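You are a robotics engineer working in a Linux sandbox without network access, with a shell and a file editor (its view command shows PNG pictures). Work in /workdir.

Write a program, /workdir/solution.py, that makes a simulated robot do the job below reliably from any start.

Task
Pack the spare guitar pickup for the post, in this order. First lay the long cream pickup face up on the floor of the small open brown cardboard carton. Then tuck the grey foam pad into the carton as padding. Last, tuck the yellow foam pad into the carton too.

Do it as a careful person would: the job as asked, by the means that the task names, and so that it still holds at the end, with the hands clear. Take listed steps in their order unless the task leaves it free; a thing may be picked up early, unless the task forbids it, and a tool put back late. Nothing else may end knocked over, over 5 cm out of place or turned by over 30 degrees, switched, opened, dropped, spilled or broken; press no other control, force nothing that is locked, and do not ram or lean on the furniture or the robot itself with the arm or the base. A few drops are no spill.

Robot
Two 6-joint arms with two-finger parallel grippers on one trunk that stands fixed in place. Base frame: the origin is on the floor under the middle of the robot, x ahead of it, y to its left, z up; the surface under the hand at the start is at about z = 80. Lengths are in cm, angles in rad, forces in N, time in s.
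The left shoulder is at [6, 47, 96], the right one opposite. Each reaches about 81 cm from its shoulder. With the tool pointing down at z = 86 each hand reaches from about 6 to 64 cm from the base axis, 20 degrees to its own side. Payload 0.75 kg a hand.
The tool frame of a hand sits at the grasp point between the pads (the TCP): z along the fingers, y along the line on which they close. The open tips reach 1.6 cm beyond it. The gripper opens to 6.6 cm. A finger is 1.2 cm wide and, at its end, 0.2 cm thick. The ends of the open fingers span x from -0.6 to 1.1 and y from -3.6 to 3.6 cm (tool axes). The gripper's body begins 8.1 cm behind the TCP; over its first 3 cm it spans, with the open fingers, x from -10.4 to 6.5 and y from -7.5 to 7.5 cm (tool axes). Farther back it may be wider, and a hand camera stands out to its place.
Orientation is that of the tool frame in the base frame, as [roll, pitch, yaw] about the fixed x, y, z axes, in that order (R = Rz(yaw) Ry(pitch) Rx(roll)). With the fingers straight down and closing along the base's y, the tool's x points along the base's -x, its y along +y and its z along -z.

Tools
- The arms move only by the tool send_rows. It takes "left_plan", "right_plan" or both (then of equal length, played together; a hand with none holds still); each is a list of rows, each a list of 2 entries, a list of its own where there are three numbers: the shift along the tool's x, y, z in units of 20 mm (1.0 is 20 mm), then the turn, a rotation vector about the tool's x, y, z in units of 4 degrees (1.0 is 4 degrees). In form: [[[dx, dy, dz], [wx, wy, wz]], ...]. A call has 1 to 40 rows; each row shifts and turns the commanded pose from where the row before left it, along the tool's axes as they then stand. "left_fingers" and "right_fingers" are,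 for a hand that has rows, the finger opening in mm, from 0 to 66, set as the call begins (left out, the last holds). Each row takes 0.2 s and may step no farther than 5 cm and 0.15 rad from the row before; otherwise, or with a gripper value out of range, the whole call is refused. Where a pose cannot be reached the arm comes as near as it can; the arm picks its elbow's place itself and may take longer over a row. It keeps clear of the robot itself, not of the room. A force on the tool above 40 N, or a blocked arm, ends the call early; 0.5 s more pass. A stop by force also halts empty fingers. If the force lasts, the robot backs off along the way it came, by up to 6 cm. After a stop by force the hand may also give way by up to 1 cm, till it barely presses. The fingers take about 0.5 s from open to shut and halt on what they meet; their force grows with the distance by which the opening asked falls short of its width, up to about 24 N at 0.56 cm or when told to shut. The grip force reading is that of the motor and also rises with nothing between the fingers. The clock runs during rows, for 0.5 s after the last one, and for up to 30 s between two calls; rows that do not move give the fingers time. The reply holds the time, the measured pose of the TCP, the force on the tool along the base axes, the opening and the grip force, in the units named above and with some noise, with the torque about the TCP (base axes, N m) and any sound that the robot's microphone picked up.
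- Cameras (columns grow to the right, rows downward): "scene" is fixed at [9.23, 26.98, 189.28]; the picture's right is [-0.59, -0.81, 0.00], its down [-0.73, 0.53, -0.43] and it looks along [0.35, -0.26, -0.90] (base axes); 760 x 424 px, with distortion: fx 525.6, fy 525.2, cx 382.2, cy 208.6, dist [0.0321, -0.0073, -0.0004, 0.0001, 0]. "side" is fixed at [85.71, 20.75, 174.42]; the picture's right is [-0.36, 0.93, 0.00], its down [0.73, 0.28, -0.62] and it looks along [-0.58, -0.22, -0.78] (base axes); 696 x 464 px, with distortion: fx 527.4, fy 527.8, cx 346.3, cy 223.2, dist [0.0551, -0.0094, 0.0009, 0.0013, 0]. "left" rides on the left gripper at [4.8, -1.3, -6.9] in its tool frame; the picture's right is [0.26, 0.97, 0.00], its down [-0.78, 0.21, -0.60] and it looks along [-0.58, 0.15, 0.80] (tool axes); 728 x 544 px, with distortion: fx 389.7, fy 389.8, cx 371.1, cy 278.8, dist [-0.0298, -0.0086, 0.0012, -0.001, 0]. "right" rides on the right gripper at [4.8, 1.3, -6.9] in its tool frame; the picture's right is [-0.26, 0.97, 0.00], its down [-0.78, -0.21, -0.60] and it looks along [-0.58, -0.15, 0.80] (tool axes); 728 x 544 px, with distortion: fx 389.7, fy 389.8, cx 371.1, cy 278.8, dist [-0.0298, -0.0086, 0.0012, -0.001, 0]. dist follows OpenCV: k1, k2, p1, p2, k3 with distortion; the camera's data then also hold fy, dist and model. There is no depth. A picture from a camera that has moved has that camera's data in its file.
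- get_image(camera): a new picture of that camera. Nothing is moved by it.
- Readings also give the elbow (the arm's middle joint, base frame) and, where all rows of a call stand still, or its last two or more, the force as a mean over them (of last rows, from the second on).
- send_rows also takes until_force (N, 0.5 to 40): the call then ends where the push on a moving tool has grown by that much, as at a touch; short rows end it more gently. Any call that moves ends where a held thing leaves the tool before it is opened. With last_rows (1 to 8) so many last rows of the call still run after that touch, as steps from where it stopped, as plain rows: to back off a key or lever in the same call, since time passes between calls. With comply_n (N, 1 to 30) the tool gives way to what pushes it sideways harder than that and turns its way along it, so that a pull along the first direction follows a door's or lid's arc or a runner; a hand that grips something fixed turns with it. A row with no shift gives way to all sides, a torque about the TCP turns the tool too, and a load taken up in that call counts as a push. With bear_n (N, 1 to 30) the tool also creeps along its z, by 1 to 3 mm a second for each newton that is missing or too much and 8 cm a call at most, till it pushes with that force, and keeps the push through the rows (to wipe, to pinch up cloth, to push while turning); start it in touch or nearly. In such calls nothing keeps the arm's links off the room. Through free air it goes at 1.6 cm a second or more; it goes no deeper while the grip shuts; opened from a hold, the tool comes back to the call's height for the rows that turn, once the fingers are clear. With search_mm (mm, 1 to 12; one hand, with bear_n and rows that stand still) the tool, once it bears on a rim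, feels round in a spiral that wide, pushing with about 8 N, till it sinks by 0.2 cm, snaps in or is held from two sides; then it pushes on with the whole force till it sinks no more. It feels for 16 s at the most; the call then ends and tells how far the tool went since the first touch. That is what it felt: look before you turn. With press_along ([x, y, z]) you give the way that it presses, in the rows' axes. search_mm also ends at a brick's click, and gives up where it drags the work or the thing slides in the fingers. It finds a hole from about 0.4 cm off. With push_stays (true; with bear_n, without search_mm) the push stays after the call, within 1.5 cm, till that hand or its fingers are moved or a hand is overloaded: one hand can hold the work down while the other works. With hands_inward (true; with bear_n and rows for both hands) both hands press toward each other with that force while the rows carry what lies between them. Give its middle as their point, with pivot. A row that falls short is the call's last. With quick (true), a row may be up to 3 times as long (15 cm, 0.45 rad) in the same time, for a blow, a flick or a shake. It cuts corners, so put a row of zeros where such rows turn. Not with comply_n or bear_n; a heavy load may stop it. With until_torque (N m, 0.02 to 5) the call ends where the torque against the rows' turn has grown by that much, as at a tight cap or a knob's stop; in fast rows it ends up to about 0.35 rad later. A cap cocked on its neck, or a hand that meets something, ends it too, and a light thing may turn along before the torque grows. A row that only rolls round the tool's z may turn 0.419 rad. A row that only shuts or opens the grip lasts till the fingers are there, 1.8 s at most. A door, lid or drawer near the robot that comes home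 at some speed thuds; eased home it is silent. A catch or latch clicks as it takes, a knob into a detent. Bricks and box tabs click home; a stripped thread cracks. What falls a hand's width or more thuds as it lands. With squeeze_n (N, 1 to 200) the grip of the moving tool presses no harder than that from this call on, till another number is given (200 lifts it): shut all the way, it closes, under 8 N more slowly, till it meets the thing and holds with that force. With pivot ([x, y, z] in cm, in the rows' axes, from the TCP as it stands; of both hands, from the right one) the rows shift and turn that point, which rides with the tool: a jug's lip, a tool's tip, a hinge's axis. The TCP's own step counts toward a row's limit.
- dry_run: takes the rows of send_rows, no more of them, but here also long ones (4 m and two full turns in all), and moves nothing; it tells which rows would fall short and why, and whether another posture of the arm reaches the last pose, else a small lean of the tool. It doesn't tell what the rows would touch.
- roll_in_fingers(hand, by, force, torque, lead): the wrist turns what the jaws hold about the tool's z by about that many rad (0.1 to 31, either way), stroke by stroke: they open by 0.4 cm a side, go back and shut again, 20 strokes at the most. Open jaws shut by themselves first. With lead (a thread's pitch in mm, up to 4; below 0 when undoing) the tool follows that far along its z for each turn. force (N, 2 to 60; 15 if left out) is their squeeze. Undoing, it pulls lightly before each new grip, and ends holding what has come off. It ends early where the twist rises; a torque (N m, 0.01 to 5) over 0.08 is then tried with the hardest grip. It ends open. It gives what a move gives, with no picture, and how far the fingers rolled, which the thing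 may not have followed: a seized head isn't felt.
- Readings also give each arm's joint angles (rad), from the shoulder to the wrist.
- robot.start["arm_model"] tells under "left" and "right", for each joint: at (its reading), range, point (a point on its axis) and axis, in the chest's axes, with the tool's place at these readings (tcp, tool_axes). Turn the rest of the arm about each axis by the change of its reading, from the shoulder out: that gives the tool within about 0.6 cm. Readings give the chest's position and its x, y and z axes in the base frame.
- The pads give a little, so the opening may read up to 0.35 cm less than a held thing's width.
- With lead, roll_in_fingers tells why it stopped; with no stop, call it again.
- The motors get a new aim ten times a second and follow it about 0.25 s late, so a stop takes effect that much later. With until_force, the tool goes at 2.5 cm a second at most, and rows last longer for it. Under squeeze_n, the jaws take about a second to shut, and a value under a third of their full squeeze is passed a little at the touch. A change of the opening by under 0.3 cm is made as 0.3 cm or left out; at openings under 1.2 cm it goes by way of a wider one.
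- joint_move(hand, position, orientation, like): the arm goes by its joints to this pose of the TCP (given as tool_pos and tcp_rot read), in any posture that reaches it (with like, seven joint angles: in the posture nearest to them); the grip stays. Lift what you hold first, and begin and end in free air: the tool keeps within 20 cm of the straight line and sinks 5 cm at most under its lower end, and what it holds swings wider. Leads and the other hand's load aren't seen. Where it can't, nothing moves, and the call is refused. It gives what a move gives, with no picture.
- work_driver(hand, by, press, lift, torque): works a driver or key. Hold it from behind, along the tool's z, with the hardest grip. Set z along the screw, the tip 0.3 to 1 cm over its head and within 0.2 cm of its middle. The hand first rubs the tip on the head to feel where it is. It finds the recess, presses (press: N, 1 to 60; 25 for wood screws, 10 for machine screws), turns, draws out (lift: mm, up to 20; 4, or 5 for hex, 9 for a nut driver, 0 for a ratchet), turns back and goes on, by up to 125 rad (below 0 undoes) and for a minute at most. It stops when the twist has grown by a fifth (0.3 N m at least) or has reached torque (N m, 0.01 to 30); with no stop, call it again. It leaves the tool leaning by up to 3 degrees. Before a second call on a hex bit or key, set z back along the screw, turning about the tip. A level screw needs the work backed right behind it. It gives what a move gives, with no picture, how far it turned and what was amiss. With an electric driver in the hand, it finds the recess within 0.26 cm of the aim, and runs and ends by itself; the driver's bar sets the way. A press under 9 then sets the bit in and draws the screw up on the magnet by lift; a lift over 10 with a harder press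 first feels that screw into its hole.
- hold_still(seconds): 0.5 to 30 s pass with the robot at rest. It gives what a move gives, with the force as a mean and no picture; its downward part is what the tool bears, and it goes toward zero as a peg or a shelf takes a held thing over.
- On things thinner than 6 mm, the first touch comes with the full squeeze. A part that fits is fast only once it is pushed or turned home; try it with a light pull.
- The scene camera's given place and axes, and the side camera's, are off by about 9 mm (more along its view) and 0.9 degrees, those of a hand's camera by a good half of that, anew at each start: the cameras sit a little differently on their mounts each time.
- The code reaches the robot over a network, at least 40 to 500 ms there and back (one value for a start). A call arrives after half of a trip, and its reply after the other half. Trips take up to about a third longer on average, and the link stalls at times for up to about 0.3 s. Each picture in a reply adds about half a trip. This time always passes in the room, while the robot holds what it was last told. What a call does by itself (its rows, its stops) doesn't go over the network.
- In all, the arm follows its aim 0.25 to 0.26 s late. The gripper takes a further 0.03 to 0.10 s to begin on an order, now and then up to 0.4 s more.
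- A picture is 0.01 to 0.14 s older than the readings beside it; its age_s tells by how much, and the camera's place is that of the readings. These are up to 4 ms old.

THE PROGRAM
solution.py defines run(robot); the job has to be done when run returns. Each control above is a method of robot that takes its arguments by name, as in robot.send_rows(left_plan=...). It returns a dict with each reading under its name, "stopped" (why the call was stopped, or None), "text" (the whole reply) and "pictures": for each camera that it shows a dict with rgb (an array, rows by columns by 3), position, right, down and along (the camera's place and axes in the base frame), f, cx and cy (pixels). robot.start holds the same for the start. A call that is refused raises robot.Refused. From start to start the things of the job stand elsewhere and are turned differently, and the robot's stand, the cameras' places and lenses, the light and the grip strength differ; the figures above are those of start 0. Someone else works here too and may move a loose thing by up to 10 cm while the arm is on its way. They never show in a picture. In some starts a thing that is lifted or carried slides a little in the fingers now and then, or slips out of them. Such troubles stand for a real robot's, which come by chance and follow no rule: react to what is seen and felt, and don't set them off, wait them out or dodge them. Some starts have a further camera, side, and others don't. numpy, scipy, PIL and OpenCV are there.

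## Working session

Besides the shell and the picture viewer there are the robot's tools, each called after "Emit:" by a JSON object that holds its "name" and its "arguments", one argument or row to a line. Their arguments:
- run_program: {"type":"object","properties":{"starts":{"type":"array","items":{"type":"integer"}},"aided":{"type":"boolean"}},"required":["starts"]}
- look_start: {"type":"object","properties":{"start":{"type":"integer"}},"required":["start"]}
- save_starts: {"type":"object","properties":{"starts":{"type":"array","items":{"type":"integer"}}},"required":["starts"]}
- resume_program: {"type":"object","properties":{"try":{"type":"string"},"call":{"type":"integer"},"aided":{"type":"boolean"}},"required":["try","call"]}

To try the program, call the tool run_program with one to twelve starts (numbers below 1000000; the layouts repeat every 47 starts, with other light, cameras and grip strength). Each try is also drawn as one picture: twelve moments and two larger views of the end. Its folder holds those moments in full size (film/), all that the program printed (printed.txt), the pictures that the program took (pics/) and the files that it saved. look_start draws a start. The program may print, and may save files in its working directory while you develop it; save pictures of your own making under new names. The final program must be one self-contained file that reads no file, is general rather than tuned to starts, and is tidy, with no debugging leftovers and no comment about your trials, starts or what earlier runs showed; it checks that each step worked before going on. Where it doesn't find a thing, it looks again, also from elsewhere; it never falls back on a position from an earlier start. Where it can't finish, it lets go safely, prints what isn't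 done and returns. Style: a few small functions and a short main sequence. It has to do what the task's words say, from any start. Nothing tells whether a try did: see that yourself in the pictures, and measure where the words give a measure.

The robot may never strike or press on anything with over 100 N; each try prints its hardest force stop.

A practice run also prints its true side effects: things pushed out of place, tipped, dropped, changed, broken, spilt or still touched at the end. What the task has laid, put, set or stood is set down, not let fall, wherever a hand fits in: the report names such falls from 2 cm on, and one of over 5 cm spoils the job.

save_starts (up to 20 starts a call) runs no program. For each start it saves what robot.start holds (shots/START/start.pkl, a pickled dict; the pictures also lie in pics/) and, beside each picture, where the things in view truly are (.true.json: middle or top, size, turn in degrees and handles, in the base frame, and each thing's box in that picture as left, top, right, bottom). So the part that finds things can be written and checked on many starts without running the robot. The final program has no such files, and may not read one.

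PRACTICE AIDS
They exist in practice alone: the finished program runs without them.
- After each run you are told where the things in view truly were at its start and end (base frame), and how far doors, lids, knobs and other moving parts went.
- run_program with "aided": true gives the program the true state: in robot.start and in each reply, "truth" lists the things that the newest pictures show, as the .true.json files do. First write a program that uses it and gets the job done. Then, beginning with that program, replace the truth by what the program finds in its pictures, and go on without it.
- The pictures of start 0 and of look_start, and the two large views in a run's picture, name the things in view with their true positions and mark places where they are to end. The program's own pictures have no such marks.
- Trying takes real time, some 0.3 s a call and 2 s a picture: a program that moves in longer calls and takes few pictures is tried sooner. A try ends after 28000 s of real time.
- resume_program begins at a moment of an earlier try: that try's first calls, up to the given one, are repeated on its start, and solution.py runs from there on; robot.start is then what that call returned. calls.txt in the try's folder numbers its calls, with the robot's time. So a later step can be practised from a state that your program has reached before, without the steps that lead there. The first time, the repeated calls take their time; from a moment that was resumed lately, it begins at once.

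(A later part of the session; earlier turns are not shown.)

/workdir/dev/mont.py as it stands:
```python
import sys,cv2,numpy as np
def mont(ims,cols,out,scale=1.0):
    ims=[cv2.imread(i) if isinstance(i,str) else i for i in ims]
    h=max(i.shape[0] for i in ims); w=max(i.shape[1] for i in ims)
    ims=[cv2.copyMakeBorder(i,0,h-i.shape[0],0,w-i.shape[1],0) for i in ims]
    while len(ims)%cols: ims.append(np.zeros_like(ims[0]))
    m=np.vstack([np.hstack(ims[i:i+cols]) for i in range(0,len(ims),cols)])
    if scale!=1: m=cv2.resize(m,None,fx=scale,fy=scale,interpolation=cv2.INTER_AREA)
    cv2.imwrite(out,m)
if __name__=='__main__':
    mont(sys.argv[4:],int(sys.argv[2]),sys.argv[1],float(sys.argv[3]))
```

View /tmp/a.png

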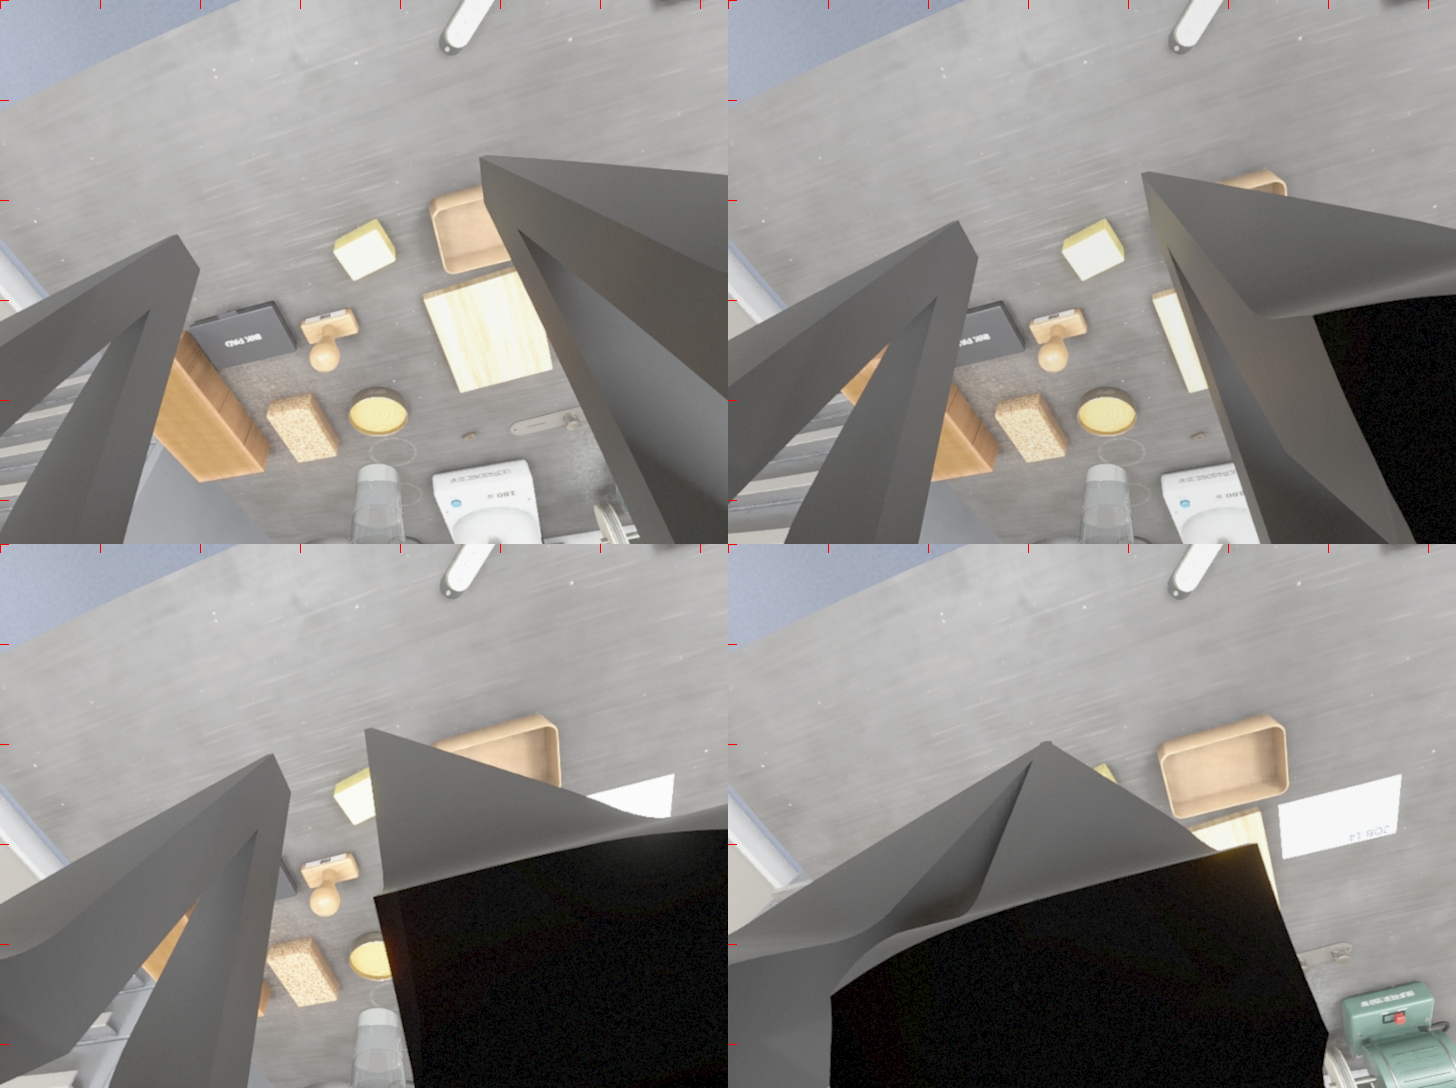

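```bash
cd /workdir/dev; cat > geo.py <<'E'
import numpy as np, cv2, pickle
from scipy.spatial.transform import Rotation as Rot
np.set_printoptions(precision=2, suppress=True, linewidth=160)
def KD(p): return np.array([[p['f'],0,p['cx']],[0,p['fy'],p['cy']],[0,0,1.]]),np.array(p['dist'],float)
def norm(p,px):
    K,D=KD(p); q=cv2.undistortPoints(np.array(px,float).reshape(-1,1,2),K,D).reshape(-1,2)
    return np.c_[q,np.ones(len(q))]
def camR(p): return np.array([p['right'],p['down'],p['along']],float).T
E
python3 - <<'E'
from geo import *
import glob
for n in range(0,34,3):
    s=pickle.load(open(f'../shots/{n}/start.pkl','rb'))
    for side in ('right','left'):
        p=s['pictures'][side]
        R=Rot.from_euler('xyz',s[side+'_tcp_rot']).as_matrix(); t=np.array(s[side+'_tool_pos'])
        print(n,side,R.T@(p['position']-t),(R.T@camR(p)).T.ravel(),p['f'],p['cx'],p['cy'],p['rgb'].shape)
s=pickle.load(open(f'../shots/0/start.pkl','rb'));side='right';p=s['pictures'][side]
R=Rot.from_euler('xyz',s[side+'_tcp_rot']).as_matrix(); t=np.array(s[side+'_tool_pos'])
c=R.T@(p['position']-t); M=R.T@camR(p)
def tri(obs,sg):
    A=[];b=[]
    for o,px in obs:
        d=M@norm(p,[px])[0]; d/=np.linalg.norm(d); P=np.eye(3)-np.outer(d,d)
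        A.append(P); b.append(P@(c-[0,sg*o/2,0]))
    return np.linalg.lstsq(np.vstack(A),np.concatenate(b),rcond=None)[0]
print(tri([(6.61,(178,235)),(3.99,(958-728,221)),(2.01,(273,754-544))],-1))
print(tri([(6.61,(199,270)),(3.99,(978-728,256)),(2.01,(290,791-544))],-1))
print(tri([(6.61,(480,157)),(3.99,(1142-728,174)),(2.01,(365,730-544))],1))
print(tri([(6.61,(485,204)),(3.99,(1145-728,216))],1))
print(tri([(6.61,(150,310)),(3.99,(937-728,296)),(2.01,(258,829-544))],-1))
print(tri([(6.61,(518,228)),(3.99,(1168-728,246))],1))
def ony(px,y):
    d=M@norm(p,[px])[0]; return c+d*(y-c[1])/d[1]
for px in [(178,235),(199,270),(123,544),(0,345)]: print(ony(px,-3.3))
for px in [(480,157),(485,204),(641,544),(728,272)]: print(ony(px,3.3))
E
```

```text
0 right [ 4.64  1.27 -6.92] [-0.26  0.97 -0.   -0.78 -0.21 -0.6  -0.58 -0.15  0.8 ] 389.7 371.1 278.8 (544, 728, 3)
0 left [ 4.8  -1.27 -6.94] [ 0.26  0.97  0.   -0.77  0.21 -0.6  -0.58  0.15  0.8 ] 389.7 371.1 278.8 (544, 728, 3)
3 right [ 4.54  1.21 -6.76] [-0.26  0.97 -0.   -0.78 -0.21 -0.6  -0.58 -0.15  0.8 ] 389.7 371.1 278.8 (544, 728, 3)
3 left [ 4.73 -1.27 -6.92] [ 0.26  0.97 -0.   -0.78  0.2  -0.6  -0.58  0.15  0.8 ] 389.7 371.1 278.8 (544, 728, 3)
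6 right [ 4.87  1.22 -6.91] [-0.26  0.97  0.   -0.78 -0.21 -0.6  -0.58 -0.15  0.8 ] 389.7 371.1 278.8 (544, 728, 3)
6 left [ 4.79 -1.26 -6.94] [ 0.26  0.97  0.   -0.78  0.21 -0.6  -0.58  0.15  0.8 ] 389.7 371.1 278.8 (544, 728, 3)
9 right [ 4.69  1.31 -6.93] [-0.26  0.97 -0.   -0.77 -0.21 -0.6  -0.58 -0.15  0.8 ] 389.7 371.1 278.8 (544, 728, 3)
9 left [ 4.75 -1.27 -6.94] [ 0.26  0.97  0.   -0.78  0.2  -0.6  -0.58  0.15  0.8 ] 389.7 371.1 278.8 (544, 728, 3)
12 right [ 4.67  1.26 -6.92] [-0.26  0.97  0.   -0.78 -0.21 -0.6  -0.58 -0.15  0.8 ] 389.7 371.1 278.8 (544, 728, 3)
12 left [ 4.76 -1.28 -6.95] [ 0.26  0.97 -0.   -0.78  0.21 -0.6  -0.58  0.15  0.8 ] 389.7 371.1 278.8 (544, 728, 3)
15 right [ 4.72  1.36 -6.91] [-0.26  0.97  0.   -0.78 -0.2  -0.6  -0.58 -0.15  0.8 ] 389.7 371.1 278.8 (544, 728, 3)
15 left [ 4.75 -1.25 -6.93] [ 0.26  0.97  0.   -0.78  0.21 -0.6  -0.58  0.15  0.8 ] 389.7 371.1 278.8 (544, 728, 3)
18 right [ 4.92  1.23 -6.92] [-0.26  0.97  0.   -0.78 -0.21 -0.6  -0.58 -0.15  0.8 ] 389.7 371.1 278.8 (544, 728, 3)
18 left [ 4.8  -1.23 -6.94] [ 0.25  0.97  0.   -0.78  0.2  -0.6  -0.58  0.15  0.8 ] 389.7 371.1 278.8 (544, 728, 3)
21 right [ 4.76  1.17 -6.92] [-0.26  0.97  0.   -0.78 -0.21 -0.6  -0.58 -0.15  0.8 ] 389.7 371.1 278.8 (544, 728, 3)
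21 left [ 4.87 -1.3  -6.84] [ 0.26  0.97 -0.   -0.78  0.2  -0.6  -0.58  0.15  0.8 ] 389.7 371.1 278.8 (544, 728, 3)
24 right [ 5.1   1.22 -6.65] [-0.26  0.97  0.   -0.78 -0.2  -0.6  -0.58 -0.15  0.8 ] 389.7 371.1 278.8 (544, 728, 3)
24 left [ 4.78 -1.29 -6.93] [ 0.26  0.97  0.   -0.78  0.21 -0.6  -0.58  0.15  0.8 ] 389.7 371.1 278.8 (544, 728, 3)
27 right [ 4.71  1.19 -6.91] [-0.25  0.97  0.   -0.78 -0.2  -0.6  -0.58 -0.15  0.8 ] 389.7 371.1 278.8 (544, 728, 3)
27 left [ 4.79 -1.3  -6.92] [ 0.26  0.97  0.   -0.78  0.21 -0.6  -0.58  0.15  0.8 ] 389.7 371.1 278.8 (544, 728, 3)
30 right [ 4.89  1.29 -6.92] [-0.26  0.97 -0.   -0.78 -0.21 -0.6  -0.58 -0.15  0.8 ] 389.7 371.1 278.8 (544, 728, 3)
30 left [ 4.79 -1.26 -6.91] [ 0.26  0.97 -0.   -0.78  0.2  -0.6  -0.58  0.15  0.8 ] 389.7 371.1 278.8 (544, 728, 3)
33 right [ 4.79  1.12 -6.89] [-0.26  0.97  0.   -0.78 -0.2  -0.59 -0.57 -0.15  0.8 ] 389.7 371.1 278.8 (544, 728, 3)
33 left [ 4.8  -1.29 -6.93] [ 0.26  0.97 -0.   -0.78  0.2  -0.6  -0.58  0.15  0.8 ] 389.7 371.1 278.8 (544, 728, 3)
[ 1.53 -0.72  0.59]
[ 0.62 -0.67  0.51]
[ 1.61 -0.67  0.46]
[ 0.95 -0.78 -0.12]
[ 0.95 -0.86 -1.25]
[ 0.96 -0.5  -1.27]
[ 1.95 -3.3  -0.43]
[ 1.12 -3.3  -0.47]
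[-0.02 -3.3  -5.04]
[ 2.81 -3.3  -4.13]
[0.15 3.3  4.04]
[-1.36  3.3   4.03]
[-2.05  3.3  -4.98]
[ 2.51  3.3  -4.77]
```

```bash
cd /workdir/dev; python3 - <<'E'
from geo import *
s=pickle.load(open(f'../shots/0/start.pkl','rb'));side='right';p=s['pictures'][side]
R=Rot.from_euler('xyz',s[side+'_tcp_rot']).as_matrix(); t=np.array(s[side+'_tool_pos'])
c=R.T@(p['position']-t); M=R.T@camR(p)
c=c-[0.85,-0.7,-1.05]
def line(obs,sg):
    A=[];b=[]
    for o,p1,p2 in obs:
        n=np.cross(M@norm(p,[p1])[0],M@norm(p,[p2])[0]); n/=np.linalg.norm(n)
        A.append(n); b.append(n@(c-[0,sg*o/2,0]))
    A=np.array(A);b=np.array(b)
    for z in (1.6,0.6,-0.4,-1.4,-3): 
        xy,res=np.linalg.lstsq(A[:,:2],b-A[:,2]*z,rcond=None)[:2]; print('  ',z,xy,res)
print('outer top edge, +y finger'); line([(6.61,(486,155),(728,175)),(3.99,(420,171),(728,230)),(2.01,(371,184),(590,253)),(0,(322,197),(470,289))],1)
print('inner top edge'); line([(6.61,(480,157),(728,272)),(3.99,(414,174),(525,310)),(2.01,(365,186),(384,345)),(0,(308,210),(272,360))],1)
print('inner far edge'); line([(6.61,(485,204),(641,544)),(3.99,(417,216),(543,544))],1)
print('inner far edge -y'); line([(6.61,(199,270),(123,544)),(3.99,(250,256),(190,544)),(2.01,(290,247),(246,544))],-1)
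def ony(px,y):
    d=M@norm(p,[px])[0]; return c+d*(y-c[1])/d[1]
for px in [(178,235),(199,270),(123,544),(0,345)]: print(ony(px,-3.3))
for px in [(480,157),(485,204),(641,544),(728,272)]: print(ony(px,3.3))
L=pickle.load(open('../runs/003_start0/log.pkl','rb'))
for tag,r in L:
    print(tag,[ (t['name'][:6],t['centre']) for t in r['truth'] if 'carton' in t['name']], r['taken'],[(v['position'],v['age_s']) for v in r['pictures'].values()])
E
python3 - <<'E'
import cv2,numpy as np,sys
sys.path.insert(0,'/workdir/dev')
from mont import mont
mont([f'/workdir/shots/{n}/pics/000_{s}.png' for n in range(1,11) for s in ('left','right')],4,'/tmp/a.png',0.5)
E
```

```text
outer top edge, +y finger
   1.6 [0.8  0.04] [0.]
   0.6 [0.99 0.47] [0.]
   -0.4 [1.19 0.9 ] [0.]
   -1.4 [1.38 1.34] [0.]
   -3 [1.69 2.03] [0.]
inner top edge
   1.6 [ 0.83 -0.02] [0.01]
   0.6 [1.   0.09] [0.]
   -0.4 [1.17 0.2 ] [0.]
   -1.4 [1.34 0.3 ] [0.]
   -3 [1.61 0.48] [0.]
inner far edge
   1.6 [ 0.42 -0.17] []
   0.6 [-0.24  0.01] []
   -0.4 [-0.9   0.18] []
   -1.4 [-1.55  0.35] []
   -3 [-2.61  0.63] []
inner far edge -y
   1.6 [-0.28 -0.01] [0.]
   0.6 [-0.66 -0.13] [0.]
   -0.4 [-1.04 -0.25] [0.]
   -1.4 [-1.43 -0.37] [0.]
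   -3 [-2.04 -0.55] [0.]
[ 0.69 -3.3   1.61]
[-0.27 -3.3   1.57]
[-1.59 -3.3  -3.71]
[ 1.68 -3.3  -2.66]
[0.85 3.3  1.32]
[-0.15  3.3   1.31]
[-0.6  3.3 -4.6]
[ 2.39  3.3  -4.46]
o66 [('open s', [47.0, -30.9, 81.8])]  [(array([ 27.92, -37.39, 117.64]), 0.045)]
o40 [('open s', [47.0, -30.9, 81.8])]  [(array([ 27.93, -37.42, 117.54]), 0.037)]
o20 [('open s', [47.0, -30.9, 81.8])]  [(array([ 27.92, -37.41, 117.54]), 0.038)]
o0 [('open s', [47.0, -30.9, 81.8])]  [(array([ 27.9 , -37.4 , 117.54]), 0.043)]
carton14 [('open s', [47.0, -30.9, 81.8])]  [(array([ 45.39, -35.81, 102.75]), 0.025)]
carton8 [('open s', [46.5, -29.1, 81.8])]  [(array([ 45.89, -35.59,  97.06]), 0.031)]
carton4 [('open s', [45.4, -25.4, 81.8])]  [(array([ 46.01, -35.61,  93.67]), 0.048)]
pickup10 [('open s', [45.4, -25.4, 81.8])]  [(array([ 26.91, -24.51,  97.21]), 0.036)]
pickup5 [('open s', [45.4, -25.4, 81.8])]  [(array([ 26.89, -24.5 ,  92.97]), 0.029)]
pickup2 [('open s', [45.4, -25.4, 81.8])]  [(array([ 26.93, -24.47,  90.48]), 0.042)]
yellow10 [('open s', [45.4, -25.4, 81.8])]  [(array([ 46.38, -38.69,  98.3 ]), 0.029)]
yellow5 [('open s', [45.4, -25.4, 81.8])]  [(array([ 46.73, -38.75,  93.67]), 0.046)]
other [('open s', [45.4, -25.4, 81.8])]  [(array([ 28.73,  11.94, 108.36]), 0.052)]
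other2 [('open s', [45.4, -25.4, 81.8])]  [(array([ 28.76,  11.85, 108.37]), 0.052)]
```

View /tmp/a.png

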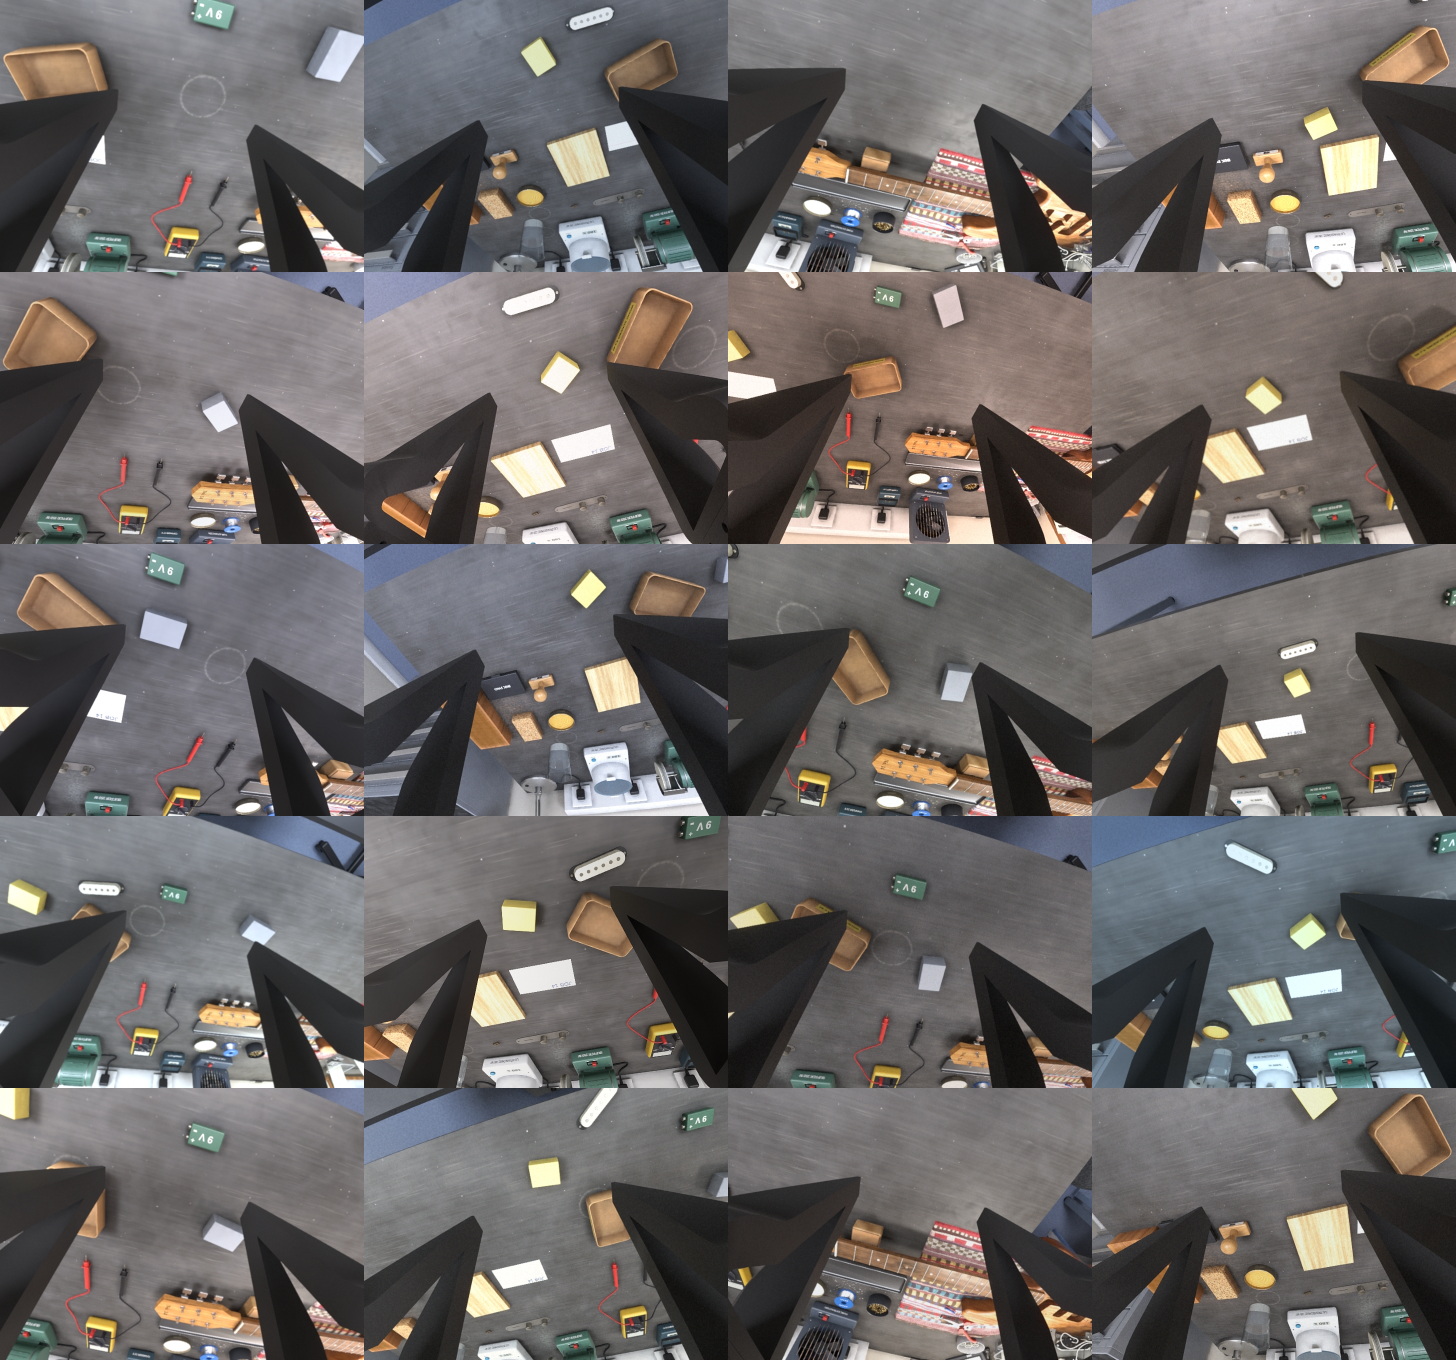

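```bash
cd /workdir/dev; cat > fing.py <<'E'
from geo import *
from scipy.optimize import least_squares
from scipy.ndimage import map_coordinates
def proj(p,q):
    x,y=q[...,0]/q[...,2],q[...,1]/q[...,2]; k1,k2,p1,p2,k3=p['dist']; r=x*x+y*y; g=1+r*(k1+r*(k2+r*k3))
    return np.stack([p['f']*(x*g+2*p1*x*y+p2*(r+2*x*x))+p['cx'],p['fy']*(y*g+p1*(r+2*y*y)+2*p2*x*y)+p['cy']],-1)
def mount(side):
    s=1 if side=='right' else -1
    a=np.array([-0.578,-0.155*s,0.801]); a/=np.linalg.norm(a); r=np.array([-0.2588*s,0.9659,0]); r-=a*(a@r); r/=np.linalg.norm(r)
    return np.array([4.77,1.27*s,-6.93]),np.c_[r,np.cross(a,r),a]
def outline(m,o):
    # m: A0(x,y) A1(x,y) B0 x, B1 x, By, C1(x,y), C0(x,y)
    P=[];D=[]
    for sg in (-1,1):
        segs=[((m[2],m[3],-1.4),(m[0],m[1],1.6),14,.0,.92),((m[4],m[6],1.6),(m[5],m[6],1.6),8,.15,.85),((m[9],m[10],1.6),(m[7],m[8],-3.),14,.04,1)]
        for a,b,n,t0,t1 in segs:
            a=np.array(a)+[0,o/2,0];b=np.array(b)+[0,o/2,0];a[1]*=sg;b[1]*=sg
            t=np.linspace(t0,t1,n)[:,None]; P.append(a+(b-a)*t); D.append(np.tile((b-a)*sg,(n,1)))
    return np.vstack(P),np.vstack(D)
m0=np.array([.8,.08,1.38,1.34,.75,-.27,0,-2.04,.55,-.27,0])
def pr(p,side,x,P):
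    c,M=mount(side); return proj(p,(P-c-x[:3])@(Rot.from_rotvec(x[3:]).as_matrix()@M))
def normals(p,side,x,P,D):
    u=pr(p,side,x,P); t=pr(p,side,x,P+D*1e-3)-u; t/=np.linalg.norm(t,axis=1)[:,None]; return u,np.c_[-t[:,1],t[:,0]]
def samp(im,u): return map_coordinates(im,[u[...,1],u[...,0]],order=1,mode='nearest')
def search(im,u,n,R):
    s=np.arange(-R,R+.01,.5); v=samp(im,u[:,None]+n[:,None]*s[None,:,None]); g=v[:,4:]-v[:,:-4]; i=g.argmax(1)
    ok=(u[:,0]>R)&(u[:,0]<728-R)&(u[:,1]<544-R)&(g.max(1)>.12)
    return u+n*s[2:-2][i][:,None],ok
def calib(p,side,o,m=m0):
    im=cv2.GaussianBlur(np.log(p['rgb'].max(2).astype(np.float32).clip(25,110)),(0,0),1)
    P,D=outline(m,o); u,n=normals(p,side,np.zeros(6),P,D); c,M=mount(side)
    g=np.arange(-2,2.01,.12); G=np.stack(np.meshgrid(g,g,g),-1).reshape(-1,3)
    U=proj(p,(P[None]-c-G[:,None])@M); b=cv2.GaussianBlur(im,(0,0),3)
    sc=(samp(b,U+n*7)-samp(b,U-n*7)).clip(-.5,.5).mean(1)
    x=np.r_[G[sc.argmax()],0,0,0]
    for R in (16,10,6,4):
        u,n=normals(p,side,x,P,D); e,ok=search(im,u,n,R)
        f=lambda x:np.r_[((pr(p,side,x,P)-e)*n).sum(1)[ok],x[3:]/np.radians(1.5)]
        x=least_squares(f,x,loss='soft_l1').x
    return x,e,n,ok,f(x)[:-3]
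if __name__=='__main__':
    data=[]
    for k in range(34):
        s=pickle.load(open(f'../shots/{k}/start.pkl','rb'))
        for side in ('right','left'): data.append((k,side,s['pictures'][side],s[side+'_opening']))
    m=m0
    for it in range(2):
        out=[calib(p,side,o,m) for k,side,p,o in data]
        X=np.array([o[0] for o in out]); print('mean',X[:,:3].mean(0),np.degrees(X[:,3:].mean(0)),'sd',X[:,:3].std(0),np.degrees(X[:,3:].std(0)),'rms',np.mean([np.abs(o[4]).mean() for o in out]))
        def F(v):
            mm=v[:11];r=[(mm-m0)/.5]
            for i,((k,side,p,o),(x,e,n,ok,_)) in enumerate(zip(data,out)):
                x=v[11+6*i:17+6*i]; r+=[((pr(p,side,x,outline(mm,o)[0])-e)*n).sum(1)[ok],x[:3]/.5,x[3:]/np.radians(.55)]
            return np.concatenate(r)
        from scipy.sparse import lil_matrix
        v=np.r_[m,X.ravel()];S=lil_matrix((len(F(v)),len(v)));S[:,:11]=1;j=11
        for i,o in enumerate(out): nn=o[3].sum()+6;S[j:j+nn,11+6*i:17+6*i]=1;j+=nn
        v=least_squares(F,v,loss='soft_l1',jac_sparsity=S,x_scale='jac',max_nfev=40).x; m=v[:11]; print(m.round(3).tolist())
    X=v[11:].reshape(-1,6)
    for (k,side,p,o),x,oo in list(zip(data,X,out))[:14]: print(k,side,x[:3],np.degrees(x[3:]),oo[3].sum(),np.abs(oo[4]).mean().round(2))
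    print('sd',X[:,:3].std(0),np.degrees(X[:,3:].std(0)), X[::2].mean(0),X[1::2].mean(0), max(np.abs(o[4]).mean() for o in out))
E
time python3 fing.py
```

```text
mean [-0.23 -0.01  0.16] [-0.09  0.4  -0.01] sd [0.39 0.39 0.5 ] [0.85 0.38 0.65] rms 0.4052905779696401
[0.832, 0.225, 1.465, 1.458, 1.249, -0.431, 0.048, -1.763, 0.478, -0.157, 0.043]
mean [-0.02 -0.    0.04] [-0.09  0.01  0.01] sd [0.4  0.32 0.51] [0.35 0.39 0.32] rms 0.2112795464144031
[0.835, 0.229, 1.467, 1.463, 0.919, -0.351, 0.05, -1.747, 0.472, -0.154, 0.044]
0 right [-0.81  0.81  1.04] [ 0.52 -0.34  0.28] 70 0.18
0 left [0.   0.46 0.51] [-0.15 -0.03  0.77] 70 0.2
1 right [-0.01 -0.02  0.33] [ 0.07 -0.06 -0.46] 70 0.25
1 left [ 0.1  -0.02  0.29] [ 0.52  0.3  -0.47] 69 0.24
2 right [-0.29 -0.59  0.76] [-0.31 -0.1  -0.08] 66 0.19
2 left [-0.57  0.16 -0.27] [-0.05 -0.13  0.09] 69 0.17
3 right [ 0.72  0.26 -1.2 ] [-0.24  0.35  0.61] 69 0.1
3 left [0.05 0.44 0.63] [-0.3  -0.18 -0.19] 67 0.13
4 right [0.27 0.4  0.58] [-0.11  0.7   0.17] 70 0.28
4 left [ 0.83 -0.29  0.04] [-0.01  0.01  0.03] 69 0.19
5 right [-0.45 -0.02 -0.13] [-0.33 -1.   -0.43] 68 0.22
5 left [-0.04 -0.14 -0.55] [ 0.26  0.2  -0.02] 70 0.2
6 right [ 0.27 -0.37  0.06] [0.52 0.18 0.03] 70 0.2
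6 left [ 0.11 -0.1  -0.27] [ 0.05  0.06 -0.64] 70 0.15
sd [0.4  0.31 0.51] [0.33 0.36 0.31] [-0.08  0.02  0.07 -0.    0.   -0.  ] [ 0.04 -0.02 -0.01 -0.    0.    0.  ] 0.3870797901033852
real	1m17.601s
user	1m7.441s
sys	0m9.869s
```

```bash
cd /workdir/dev; cat > col.py <<'E'
from geo import *
from fing import proj
import json
from mont import mont
names=['cream spare pickup','grey foam cleaning pad','yellow foam wax applicator','open screw carton']
st={};crops={n:[] for n in names}
for k in range(34):
    s=pickle.load(open(f'../shots/{k}/start.pkl','rb'))
    for cam,p in s['pictures'].items():
        T={t['name']:t for t in json.load(open(f'../shots/{k}/pics/000_{cam}.true.json'))['things']}
        im=p['rgb'].astype(float);H,W=im.shape[:2]
        for n in names:
            t=T.get(n)
            if not t or 'box' not in t: continue
            l,tp,r,b=t['box']
            if l<12 or tp<12 or r>W-12 or b>H-12: continue
            cx,cy=(l+r)//2,(tp+b)//2
            c=np.median(im[cy-2:cy+3,cx-2:cx+3].reshape(-1,3),0)
            ring=np.vstack([im[tp-11:tp-4,l:r].reshape(-1,3),im[b+4:b+11,l:r].reshape(-1,3),im[tp:b,l-11:l-4].reshape(-1,3),im[tp:b,r+4:r+11].reshape(-1,3)])
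            tb=np.median(ring,0)
            if c.max()<70: continue
            q=np.log(c/tb); st.setdefault((n,cam in('left','right')),[]).append([q[1],q[0]-q[1],q[2]-q[1],*c,*tb])
            if cam=='scene':
                cr=cv2.getRectSubPix(p['rgb'],(64,64),(cx,cy)); crops[n].append(cv2.resize(cr[...,::-1],None,fx=1.4,fy=1.4))
for k,v in sorted(st.items()):
    v=np.array(v); print(k,len(v)); print(np.percentile(v,[0,10,50,90,100],axis=0))
mont(sum([crops[n][:16] for n in names],[]),16,'/tmp/a.png')
E
python3 col.py
```

```text
('cream spare pickup', False) 67
[[ -0.3   -0.11  -0.18  96.    87.    74.    79.    79.    78.  ]
 [  0.41  -0.05  -0.09 179.6  171.   163.    95.6   93.8   95.8 ]
 [  0.74  -0.02  -0.03 253.   251.   246.   119.   116.   116.  ]
 [  0.92   0.03   0.02 255.   255.   255.   139.   136.4  144.4 ]
 [  1.13   0.06   0.05 255.   255.   255.   166.   168.   174.  ]]
('cream spare pickup', True) 16
[[  0.47  -0.07  -0.07 217.   213.   199.    94.    91.    90.  ]
 [  0.54  -0.06  -0.06 221.   215.5  211.   108.5  112.   114.  ]
 [  0.65  -0.02  -0.03 254.   253.   253.5  130.5  126.   129.5 ]
 [  0.81   0.03   0.05 255.   255.   255.   150.   145.   145.  ]
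 [  0.87   0.04   0.07 255.   255.   255.   155.   158.   166.  ]]
('grey foam cleaning pad', False) 68
[[  0.33  -0.05  -0.01 121.   125.   128.    79.    75.    75.5 ]
 [  0.49  -0.04   0.03 161.7  159.   166.1   88.4   82.7   87.7 ]
 [  0.59  -0.03   0.04 192.   192.5  204.   107.5  106.   108.  ]
 [  0.67  -0.03   0.06 221.3  228.3  240.2  128.9  128.3  132.  ]
 [  0.87  -0.     0.08 248.   252.   255.   151.   146.   151.  ]]
('grey foam cleaning pad', True) 31
[[  0.17  -0.08  -0.03 117.   121.   132.    90.    88.    87.  ]
 [  0.58  -0.05   0.03 190.   192.   201.    94.    92.    92.  ]
 [  0.62  -0.04   0.05 214.   213.   227.   120.   112.   109.  ]
 [  0.76  -0.03   0.06 247.   242.   254.   136.   132.   134.  ]
 [  0.81  -0.02   0.07 254.   254.   255.   178.   164.   158.  ]]
('open screw carton', False) 68
[[ -0.09   0.17  -0.35 122.    93.    66.    72.    71.    66.  ]
 [  0.11   0.21  -0.34 140.1  106.4   78.7   81.25  75.7   79.7 ]
 [  0.33   0.23  -0.32 175.   138.   101.   102.    98.   101.  ]
 [  0.46   0.26  -0.29 201.9  157.8  118.3  121.3  118.   117.3 ]
 [  0.63   0.28  -0.26 228.   175.   136.   139.   136.   140.  ]]
('open screw carton', True) 31
[[  0.02   0.13  -0.34 116.    91.    70.    74.    77.    74.5 ]
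 [  0.25   0.17  -0.31 159.   127.    91.    85.    81.    81.  ]
 [  0.45   0.21  -0.28 199.   160.   119.   101.    99.    99.  ]
 [  0.62   0.22  -0.23 231.   181.   140.   123.   116.   111.  ]
 [  0.72   0.24  -0.18 255.   204.   149.   134.   127.   126.  ]]
('yellow foam wax applicator', False) 68
[[  0.49  -0.11  -0.55 212.   202.   121.    71.    70.    69.  ]
 [  0.58  -0.06  -0.49 231.7  217.4  141.1   94.7   92.1   92.1 ]
 [  0.79  -0.02  -0.37 253.5  252.   176.5  116.5  111.   111.5 ]
 [  0.93   0.04  -0.07 255.   255.   234.3  141.6  140.9  140.9 ]
 [  1.08   0.08   0.   255.   255.   255.   159.   156.   163.  ]]
('yellow foam wax applicator', True) 33
[[  0.49  -0.1   -0.51 222.   199.   121.    98.    98.    97.  ]
 [  0.55  -0.07  -0.3  232.2  231.4  185.   102.4  104.4  104.2 ]
 [  0.7   -0.03  -0.1  254.   254.   227.   123.   121.   119.  ]
 [  0.85   0.02   0.03 255.   255.   255.   156.4  146.4  143.4 ]
 [  0.89   0.05   0.06 255.   255.   255.   162.   155.   151.  ]]
```

View /tmp/a.png

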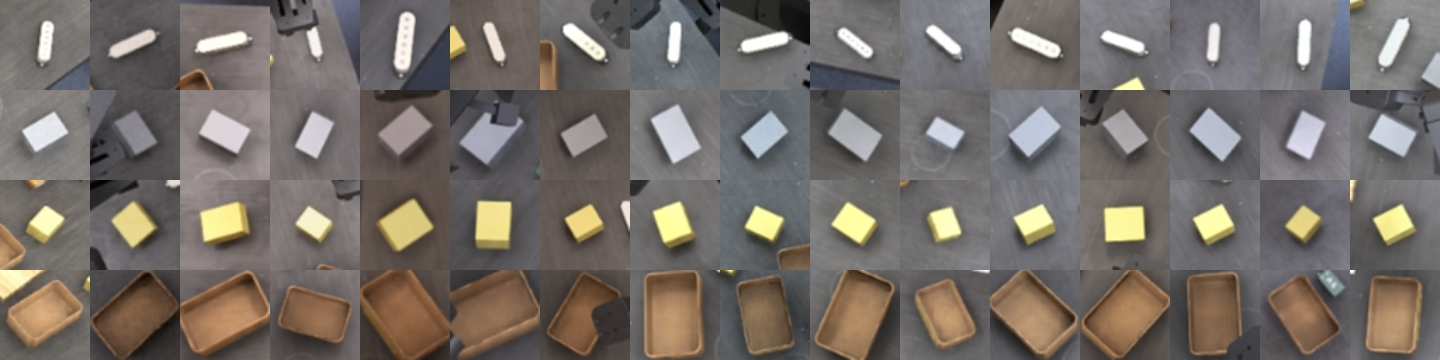

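```bash
cd /workdir/dev; cat > vis.py <<'E'
from collections import namedtuple

import cv2
import numpy as np
from scipy.ndimage import map_coordinates
from scipy.optimize import least_squares
from scipy.spatial.transform import Rotation

BENCH = 80.0
UP = np.array([0.0, 0.0, 1.0])

# mix: RGB weights under which the thing stands out; solid: its sides stand out too, not only its top.
Shape = namedtuple("Shape", "name length width height radius mix solid")
CARTON = Shape("carton", 11.2, 7.2, 3.6, 1.0, (1.6, 0, -1.6), True)
PICKUP = Shape("pickup", 7.0, 1.8, 1.35, 0.9, (0, 0, 1), False)
GREY = Shape("grey pad", 5.6, 3.6, 2.8, 0.2, (0, 0, 1), False)
YELLOW = Shape("yellow pad", 4.5, 3.6, 2.8, 0.2, (-1, 3, -1), True)


# ---------------------------------------------------------------- geometry

def pose(at=(0, 0, 0), axes=None):
    T = np.eye(4)
    T[:3, 3] = at
    if axes is not None:
        T[:3, :3] = axes
    return T


def turn(vector):
    return Rotation.from_rotvec(vector).as_matrix()


def turn_of(R):
    return Rotation.from_matrix(R[:3, :3]).as_rotvec()


def flat(at, yaw):
    return pose(at, turn(UP * yaw))


def yaw_of(T):
    return np.arctan2(T[1, 0], T[0, 0])


def tilt_of(T):
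    return np.arccos(np.clip(T[2, 2], -1, 1))


def carry(T, points):
    return np.asarray(points, float) @ T[:3, :3].T + T[:3, 3]


def inv(T):
    return np.linalg.inv(T)


def length(v):
    return float(np.linalg.norm(v))


def nudged(T, x):
    """T shifted and turned, both in its own axes."""
    return T @ pose(x[:3], turn(x[3:]))


def outline(shape, count=120):
    """Evenly spaced points on the foot of a shape and their outward normals."""
    a = np.linspace(0, 2 * np.pi, 64, endpoint=False) + np.pi / 64
    normal = np.c_[np.cos(a), np.sin(a)]
    ring = np.sign(normal) * (np.array([shape.length, shape.width]) / 2 - shape.radius) + shape.radius * normal
    ring = np.vstack([ring, ring[:1]])
    run = np.r_[0, np.cumsum(np.linalg.norm(np.diff(ring, axis=0), axis=1))]
    s = (np.arange(count) + 0.5) * run[-1] / count
    side = np.diff(ring, axis=0)[np.searchsorted(run, s) - 1]
    side /= np.linalg.norm(side, axis=1)[:, None]
    zero = np.zeros(count)
    return np.c_[np.interp(s, run, ring[:, 0]), np.interp(s, run, ring[:, 1]), zero], np.c_[side[:, 1], -side[:, 0], zero]


# ---------------------------------------------------------------- pictures

class View:
    """A picture, its camera's pose and the pixels that hide what lies behind them."""

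    def __init__(self, picture, place=None):
        self.lens = picture
        self.place = place
        if place is None:
            axes = np.array([picture["right"], picture["down"], picture["along"]]).T
            self.place = pose(picture["position"], Rotation.from_matrix(axes).as_matrix())
        self.rgb = cv2.GaussianBlur(picture["rgb"].astype(np.float32), (0, 0), 0.8)
        self.hidden = np.zeros(self.rgb.shape[:2], np.uint8)

    def project(self, points, place=None):
        place = self.place if place is None else place
        q = (points - place[:3, 3]) @ place[:3, :3]
        depth = np.maximum(q[..., 2], 0.3)
        x, y = q[..., 0] / depth, q[..., 1] / depth
        k1, k2, p1, p2, k3 = self.lens.get("dist", [0] * 5)
        r = np.minimum(x * x + y * y, 2.0)
        gain = 1 + r * (k1 + r * (k2 + r * k3))
        u = x * gain + 2 * p1 * x * y + p2 * (r + 2 * x * x)
        v = y * gain + 2 * p2 * x * y + p1 * (r + 2 * y * y)
        f = self.lens["f"]
        return np.stack([f * u + self.lens["cx"], self.lens.get("fy", f) * v + self.lens["cy"]], -1)

    def shows(self, pixels):
        return sample(self.hidden, pixels, order=0, mode="constant", cval=1) == 0

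    def hide(self, points, margin):
        hull = cv2.convexHull(self.project(points).clip(-9000, 9000).astype(np.int32))
        cv2.fillConvexPoly(self.hidden, hull, 1)
        cv2.polylines(self.hidden, [hull], True, 1, 2 * margin)

    def bench_colour(self):
        pixels = self.rgb[::6, ::6][self.hidden[::6, ::6] == 0] + 1
        plain = pixels[(pixels.max(1) < 1.3 * pixels.min(1)) & (abs(pixels[:, 1] - 120) < 60)]
        return np.median(plain, 0) if len(plain) > 50 else np.full(3, 115.0)

    def contrast(self, shape):
        bench = self.bench_colour()
        return (self.rgb @ (np.array(shape.mix) / bench)).astype(np.float32)


def sample(image, pixels, order=1, mode="nearest", cval=0):
    return map_coordinates(image, [pixels[..., 1], pixels[..., 0]], order=order, mode=mode, cval=cval)


def find_edges(view, image, pixels, ahead, outside, reach):
    """Along each normal, the nearby place where the image falls most steeply outward."""
    normal = (ahead - pixels)[:, ::-1] * [1, -1]
    normal *= np.sign(((outside - pixels) * normal).sum(1))[:, None]
    normal /= np.linalg.norm(normal, axis=1)[:, None] + 1e-12
    steps = np.arange(-reach - 1.5, reach + 1.6, 0.5)
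    line = pixels[:, None] + normal[:, None] * steps[:, None]
    values, seen = sample(image, line), view.shows(line)
    fall = (values[:, :-6] - values[:, 6:]) * (seen[:, :-6] & seen[:, 6:])
    best = (fall * (1 - 0.5 * (steps[3:-3] / reach) ** 2)).argmax(1)
    seen = view.shows(pixels + 2 * normal) & view.shows(pixels - 2 * normal)
    return pixels + normal * steps[3:-3][best][:, None], normal, seen, fall[np.arange(len(best)), best]


def border(view, shape, T):
    """Points of a shape's border as seen from this view, in its own frame, with tangents and normals."""
    points, normal = outline(shape)
    facing = ((carry(inv(T), view.place[:3, 3]) - points) * normal).sum(1) > 0
    points[:, 2] = np.where(facing & shape.solid, 0, shape.height)
    return points, np.cross(UP, normal), normal


def fit_shape(view, shape, guess, lean=0.08, shift=3.0, reaches=(30, 20, 12, 7, 4)):
    """Moves a shape from a guess onto its edges: the pose, the share of it in view and of that found."""
    image, x = view.contrast(shape), np.zeros(6)
    spread = np.array([shift, shift, shift, lean, lean, 0.5])
    for reach in reaches:
        T = nudged(guess, x)
        points, tangent, normal = border(view, shape, T)
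        pixels = [view.project(carry(T, p)) for p in (points, points + 0.01 * tangent, points + 0.01 * normal)]
        edges, across, seen, fall = find_edges(view, image, *pixels, reach)
        use = seen & (fall > 0.1)

        def misses(x):
            miss = ((view.project(carry(nudged(guess, x), points)) - edges) * across).sum(1)
            return np.r_[miss[use] * 0.6, x / spread]

        x = least_squares(misses, x, loss="cauchy", f_scale=max(1.0, reach / 6), max_nfev=15).x
    return nudged(guess, x), seen.mean(), (abs(misses(x)[:-6]) < 1.3).sum() / max(seen.sum(), 1)


# ---------------------------------------------------------------- fingers

# Corners of the +y finger of a shut gripper, in tool axes: outer ridge, tip and far inner edge.
FINGER_EDGES = np.array([[[1.467, 1.463, -1.4], [0.835, 0.229, 1.6]],
                         [[0.835, 0.05, 1.6], [-0.154, 0.05, 1.6]],
                         [[-0.154, 0.044, 1.6], [-1.747, 0.472, -3.0]]])
FINGER_BODY = np.array([[0.835, 0.0, 1.6], [0.835, 0.23, 1.6], [-0.154, 0.0, 1.6], [-0.154, 0.23, 1.6],
                        [2.2, 0.6, -4.8], [2.2, 2.9, -4.8], [-2.4, 0.6, -4.8], [-2.4, 2.9, -4.8]])


def finger(points, opening, sign):
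    return (points + [0, opening / 2, 0]) * [1, sign, 1]


def fit_mount(view, opening):
    """The hand camera's true place in the tool frame, from the outline of the open fingers."""
    t = np.linspace(0.1, 0.9, 12)[:, None, None]
    a, b = FINGER_EDGES[:, 0], FINGER_EDGES[:, 1]
    along, inner = (a + (b - a) * t).reshape(-1, 3), np.array([0.2, 0.5, -0.5])
    points = np.vstack([finger(along, opening, s) for s in (1, -1)])
    ahead = np.vstack([finger((a + (b - a) * (t + 0.001)).reshape(-1, 3), opening, s) for s in (1, -1)])
    outside = np.vstack([finger(along + 0.01 * (along - inner), opening, s) for s in (1, -1)])
    image = -np.log(view.rgb.max(2).clip(25, 110))
    normal = find_edges(view, image, *[view.project(p) for p in (points, ahead, outside)], 4)[1]
    shifts = np.stack(np.meshgrid(*[np.arange(-2, 2.01, 0.125)] * 3), -1).reshape(-1, 3)
    pixels, soft = view.project(points - shifts[:, None]), cv2.GaussianBlur(image, (0, 0), 3)
    score = (sample(soft, pixels - 7 * normal) - sample(soft, pixels + 7 * normal)).clip(-0.5, 0.5).mean(1)
    guess, x = pose(shifts[score.argmax()]) @ view.place, np.zeros(6)
    for reach in (16, 10, 6, 4):
        pixels = [view.project(p, nudged(guess, x)) for p in (points, ahead, outside)]
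        edges, across, seen, fall = find_edges(view, image, *pixels, reach)

        def misses(x):
            miss = ((view.project(points, nudged(guess, x)) - edges) * across).sum(1)
            return np.r_[miss[seen & (fall > 0.12)], x[3:] / 0.01]

        x = least_squares(misses, x, loss="soft_l1").x
    return nudged(guess, x), (abs(misses(x)[:-3]) < 1).sum() / len(points)
E
cat > t1.py <<'E'
from vis import *
import pickle,time
from mont import mont
from fing import mount
np.set_printoptions(precision=2, suppress=True, linewidth=160)
def draw(im,view,shape,T,col=(0,0,255)):
    pts=border(view,shape,T)[0]
    for u in view.project(carry(T,pts)):
        if abs(u).max()<3000: cv2.circle(im,(int(round(u[0])),int(round(u[1]))),1,col,-1)
if __name__=='__main__':
    L=dict(pickle.load(open('../runs/003_start0/log.pkl','rb')))
    c,M=mount('right'); nom=pose(c,M)
    t=time.time();mt,q=fit_mount(View(L['o66']['pictures']['right'],nom),6.61);print(mt[:3,3]-c,q,time.time()-t)
    for k in ('carton14','pickup5','yellow5'):
        m2,q=fit_mount(View(L[k]['pictures']['right'],nom),6.57);print(m2[:3,3]-c,np.degrees(turn_of(inv(mt)@m2)),q)
    ims=[]
    for tag,sh,at,yaw in [('o0',CARTON,(47,-30.9),89),('carton14',CARTON,(47,-30.9),89),('carton4',CARTON,(45.4,-25.4),89),('pickup10',PICKUP,(28.8,-28.9),-48),('pickup5',PICKUP,(28.8,-28.9),-48),('pickup2',PICKUP,(28.8,-28.9),-48),('yellow10',YELLOW,(46.4,-43.8),103),('yellow5',YELLOW,(46.4,-43.8),103)]:
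        p=L[tag]['pictures']['right']; hand=View(p).place@inv(nom); v=View(p,hand@mt)
        for s in (1,-1): v.hide(carry(hand,finger(FINGER_BODY,0 if tag=='o0' else 6.57,s)),4)
        G=flat([*at,80],np.radians(yaw)); t=time.time()
        T,seen,found=fit_shape(v,sh,G,reaches=(60,40,30,20,12,7,4))
        # true hand pose = G inv(T) hand
        H=G@inv(T)@hand
        print(tag,'obj',T[:3,3]-G[:3,3],'hand err',H[:3,3]-hand[:3,3],np.degrees(turn_of(H[:3,:3]@hand[:3,:3].T)),round(seen,2),round(found,2),round(time.time()-t,2))
        im=p['rgb'][...,::-1].copy(); im[v.hidden>0,1]+=30; draw(im,v,sh,G,(255,0,0)); draw(im,v,sh,T); ims.append(im)
    mont(ims,3,'/tmp/a.png',0.7)
E
python3 t1.py
```

```text
[-0.83  0.81  1.05] 0.9861111111111112 0.6371486186981201
[-0.84  0.81  1.06] [ 0.19 -0.06  0.09] 0.9166666666666666
[-0.83  0.8   1.06] [0.08 0.03 0.04] 0.9583333333333334
[-0.83  0.77  1.04] [0.11 0.25 0.04] 0.9861111111111112
o0 obj [2.53 0.41 0.57] hand err [ 4.69 -2.81  1.81] [ 5.   13.65 -1.43] 0.95 1.0 0.07
carton14 obj [ 1.29  0.14 -0.02] hand err [-0.2  -0.38  0.08] [ 1.12  4.06 -3.88] 0.82 1.0 0.05
carton4 obj [ 0.26  0.27 -0.29] hand err [-0.14 -0.64 -0.06] [ 2.14  4.18 -3.67] 0.71 1.0 0.04
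pickup10 obj [0.75 0.82 0.21] hand err [-0.52 -0.99 -0.22] [ 1.08  1.66 -3.76] 1.0 1.0 0.05
pickup5 obj [0.41 0.79 0.11] hand err [-0.15 -0.91 -0.14] [ 1.    3.01 -4.16] 1.0 1.0 0.05
pickup2 obj [0.24 0.84 0.12] hand err [-0.08 -0.84 -0.14] [-0.34  3.61 -4.22] 1.0 1.0 0.04
yellow10 obj [1.01 0.19 1.39] hand err [-0.46 -0.61 -1.36] [ 2.69  3.19 -3.29] 1.0 1.0 0.04
yellow5 obj [0.73 0.32 0.86] hand err [-0.36 -0.56 -0.85] [ 2.49  3.71 -3.59] 1.0 1.0 0.05
```

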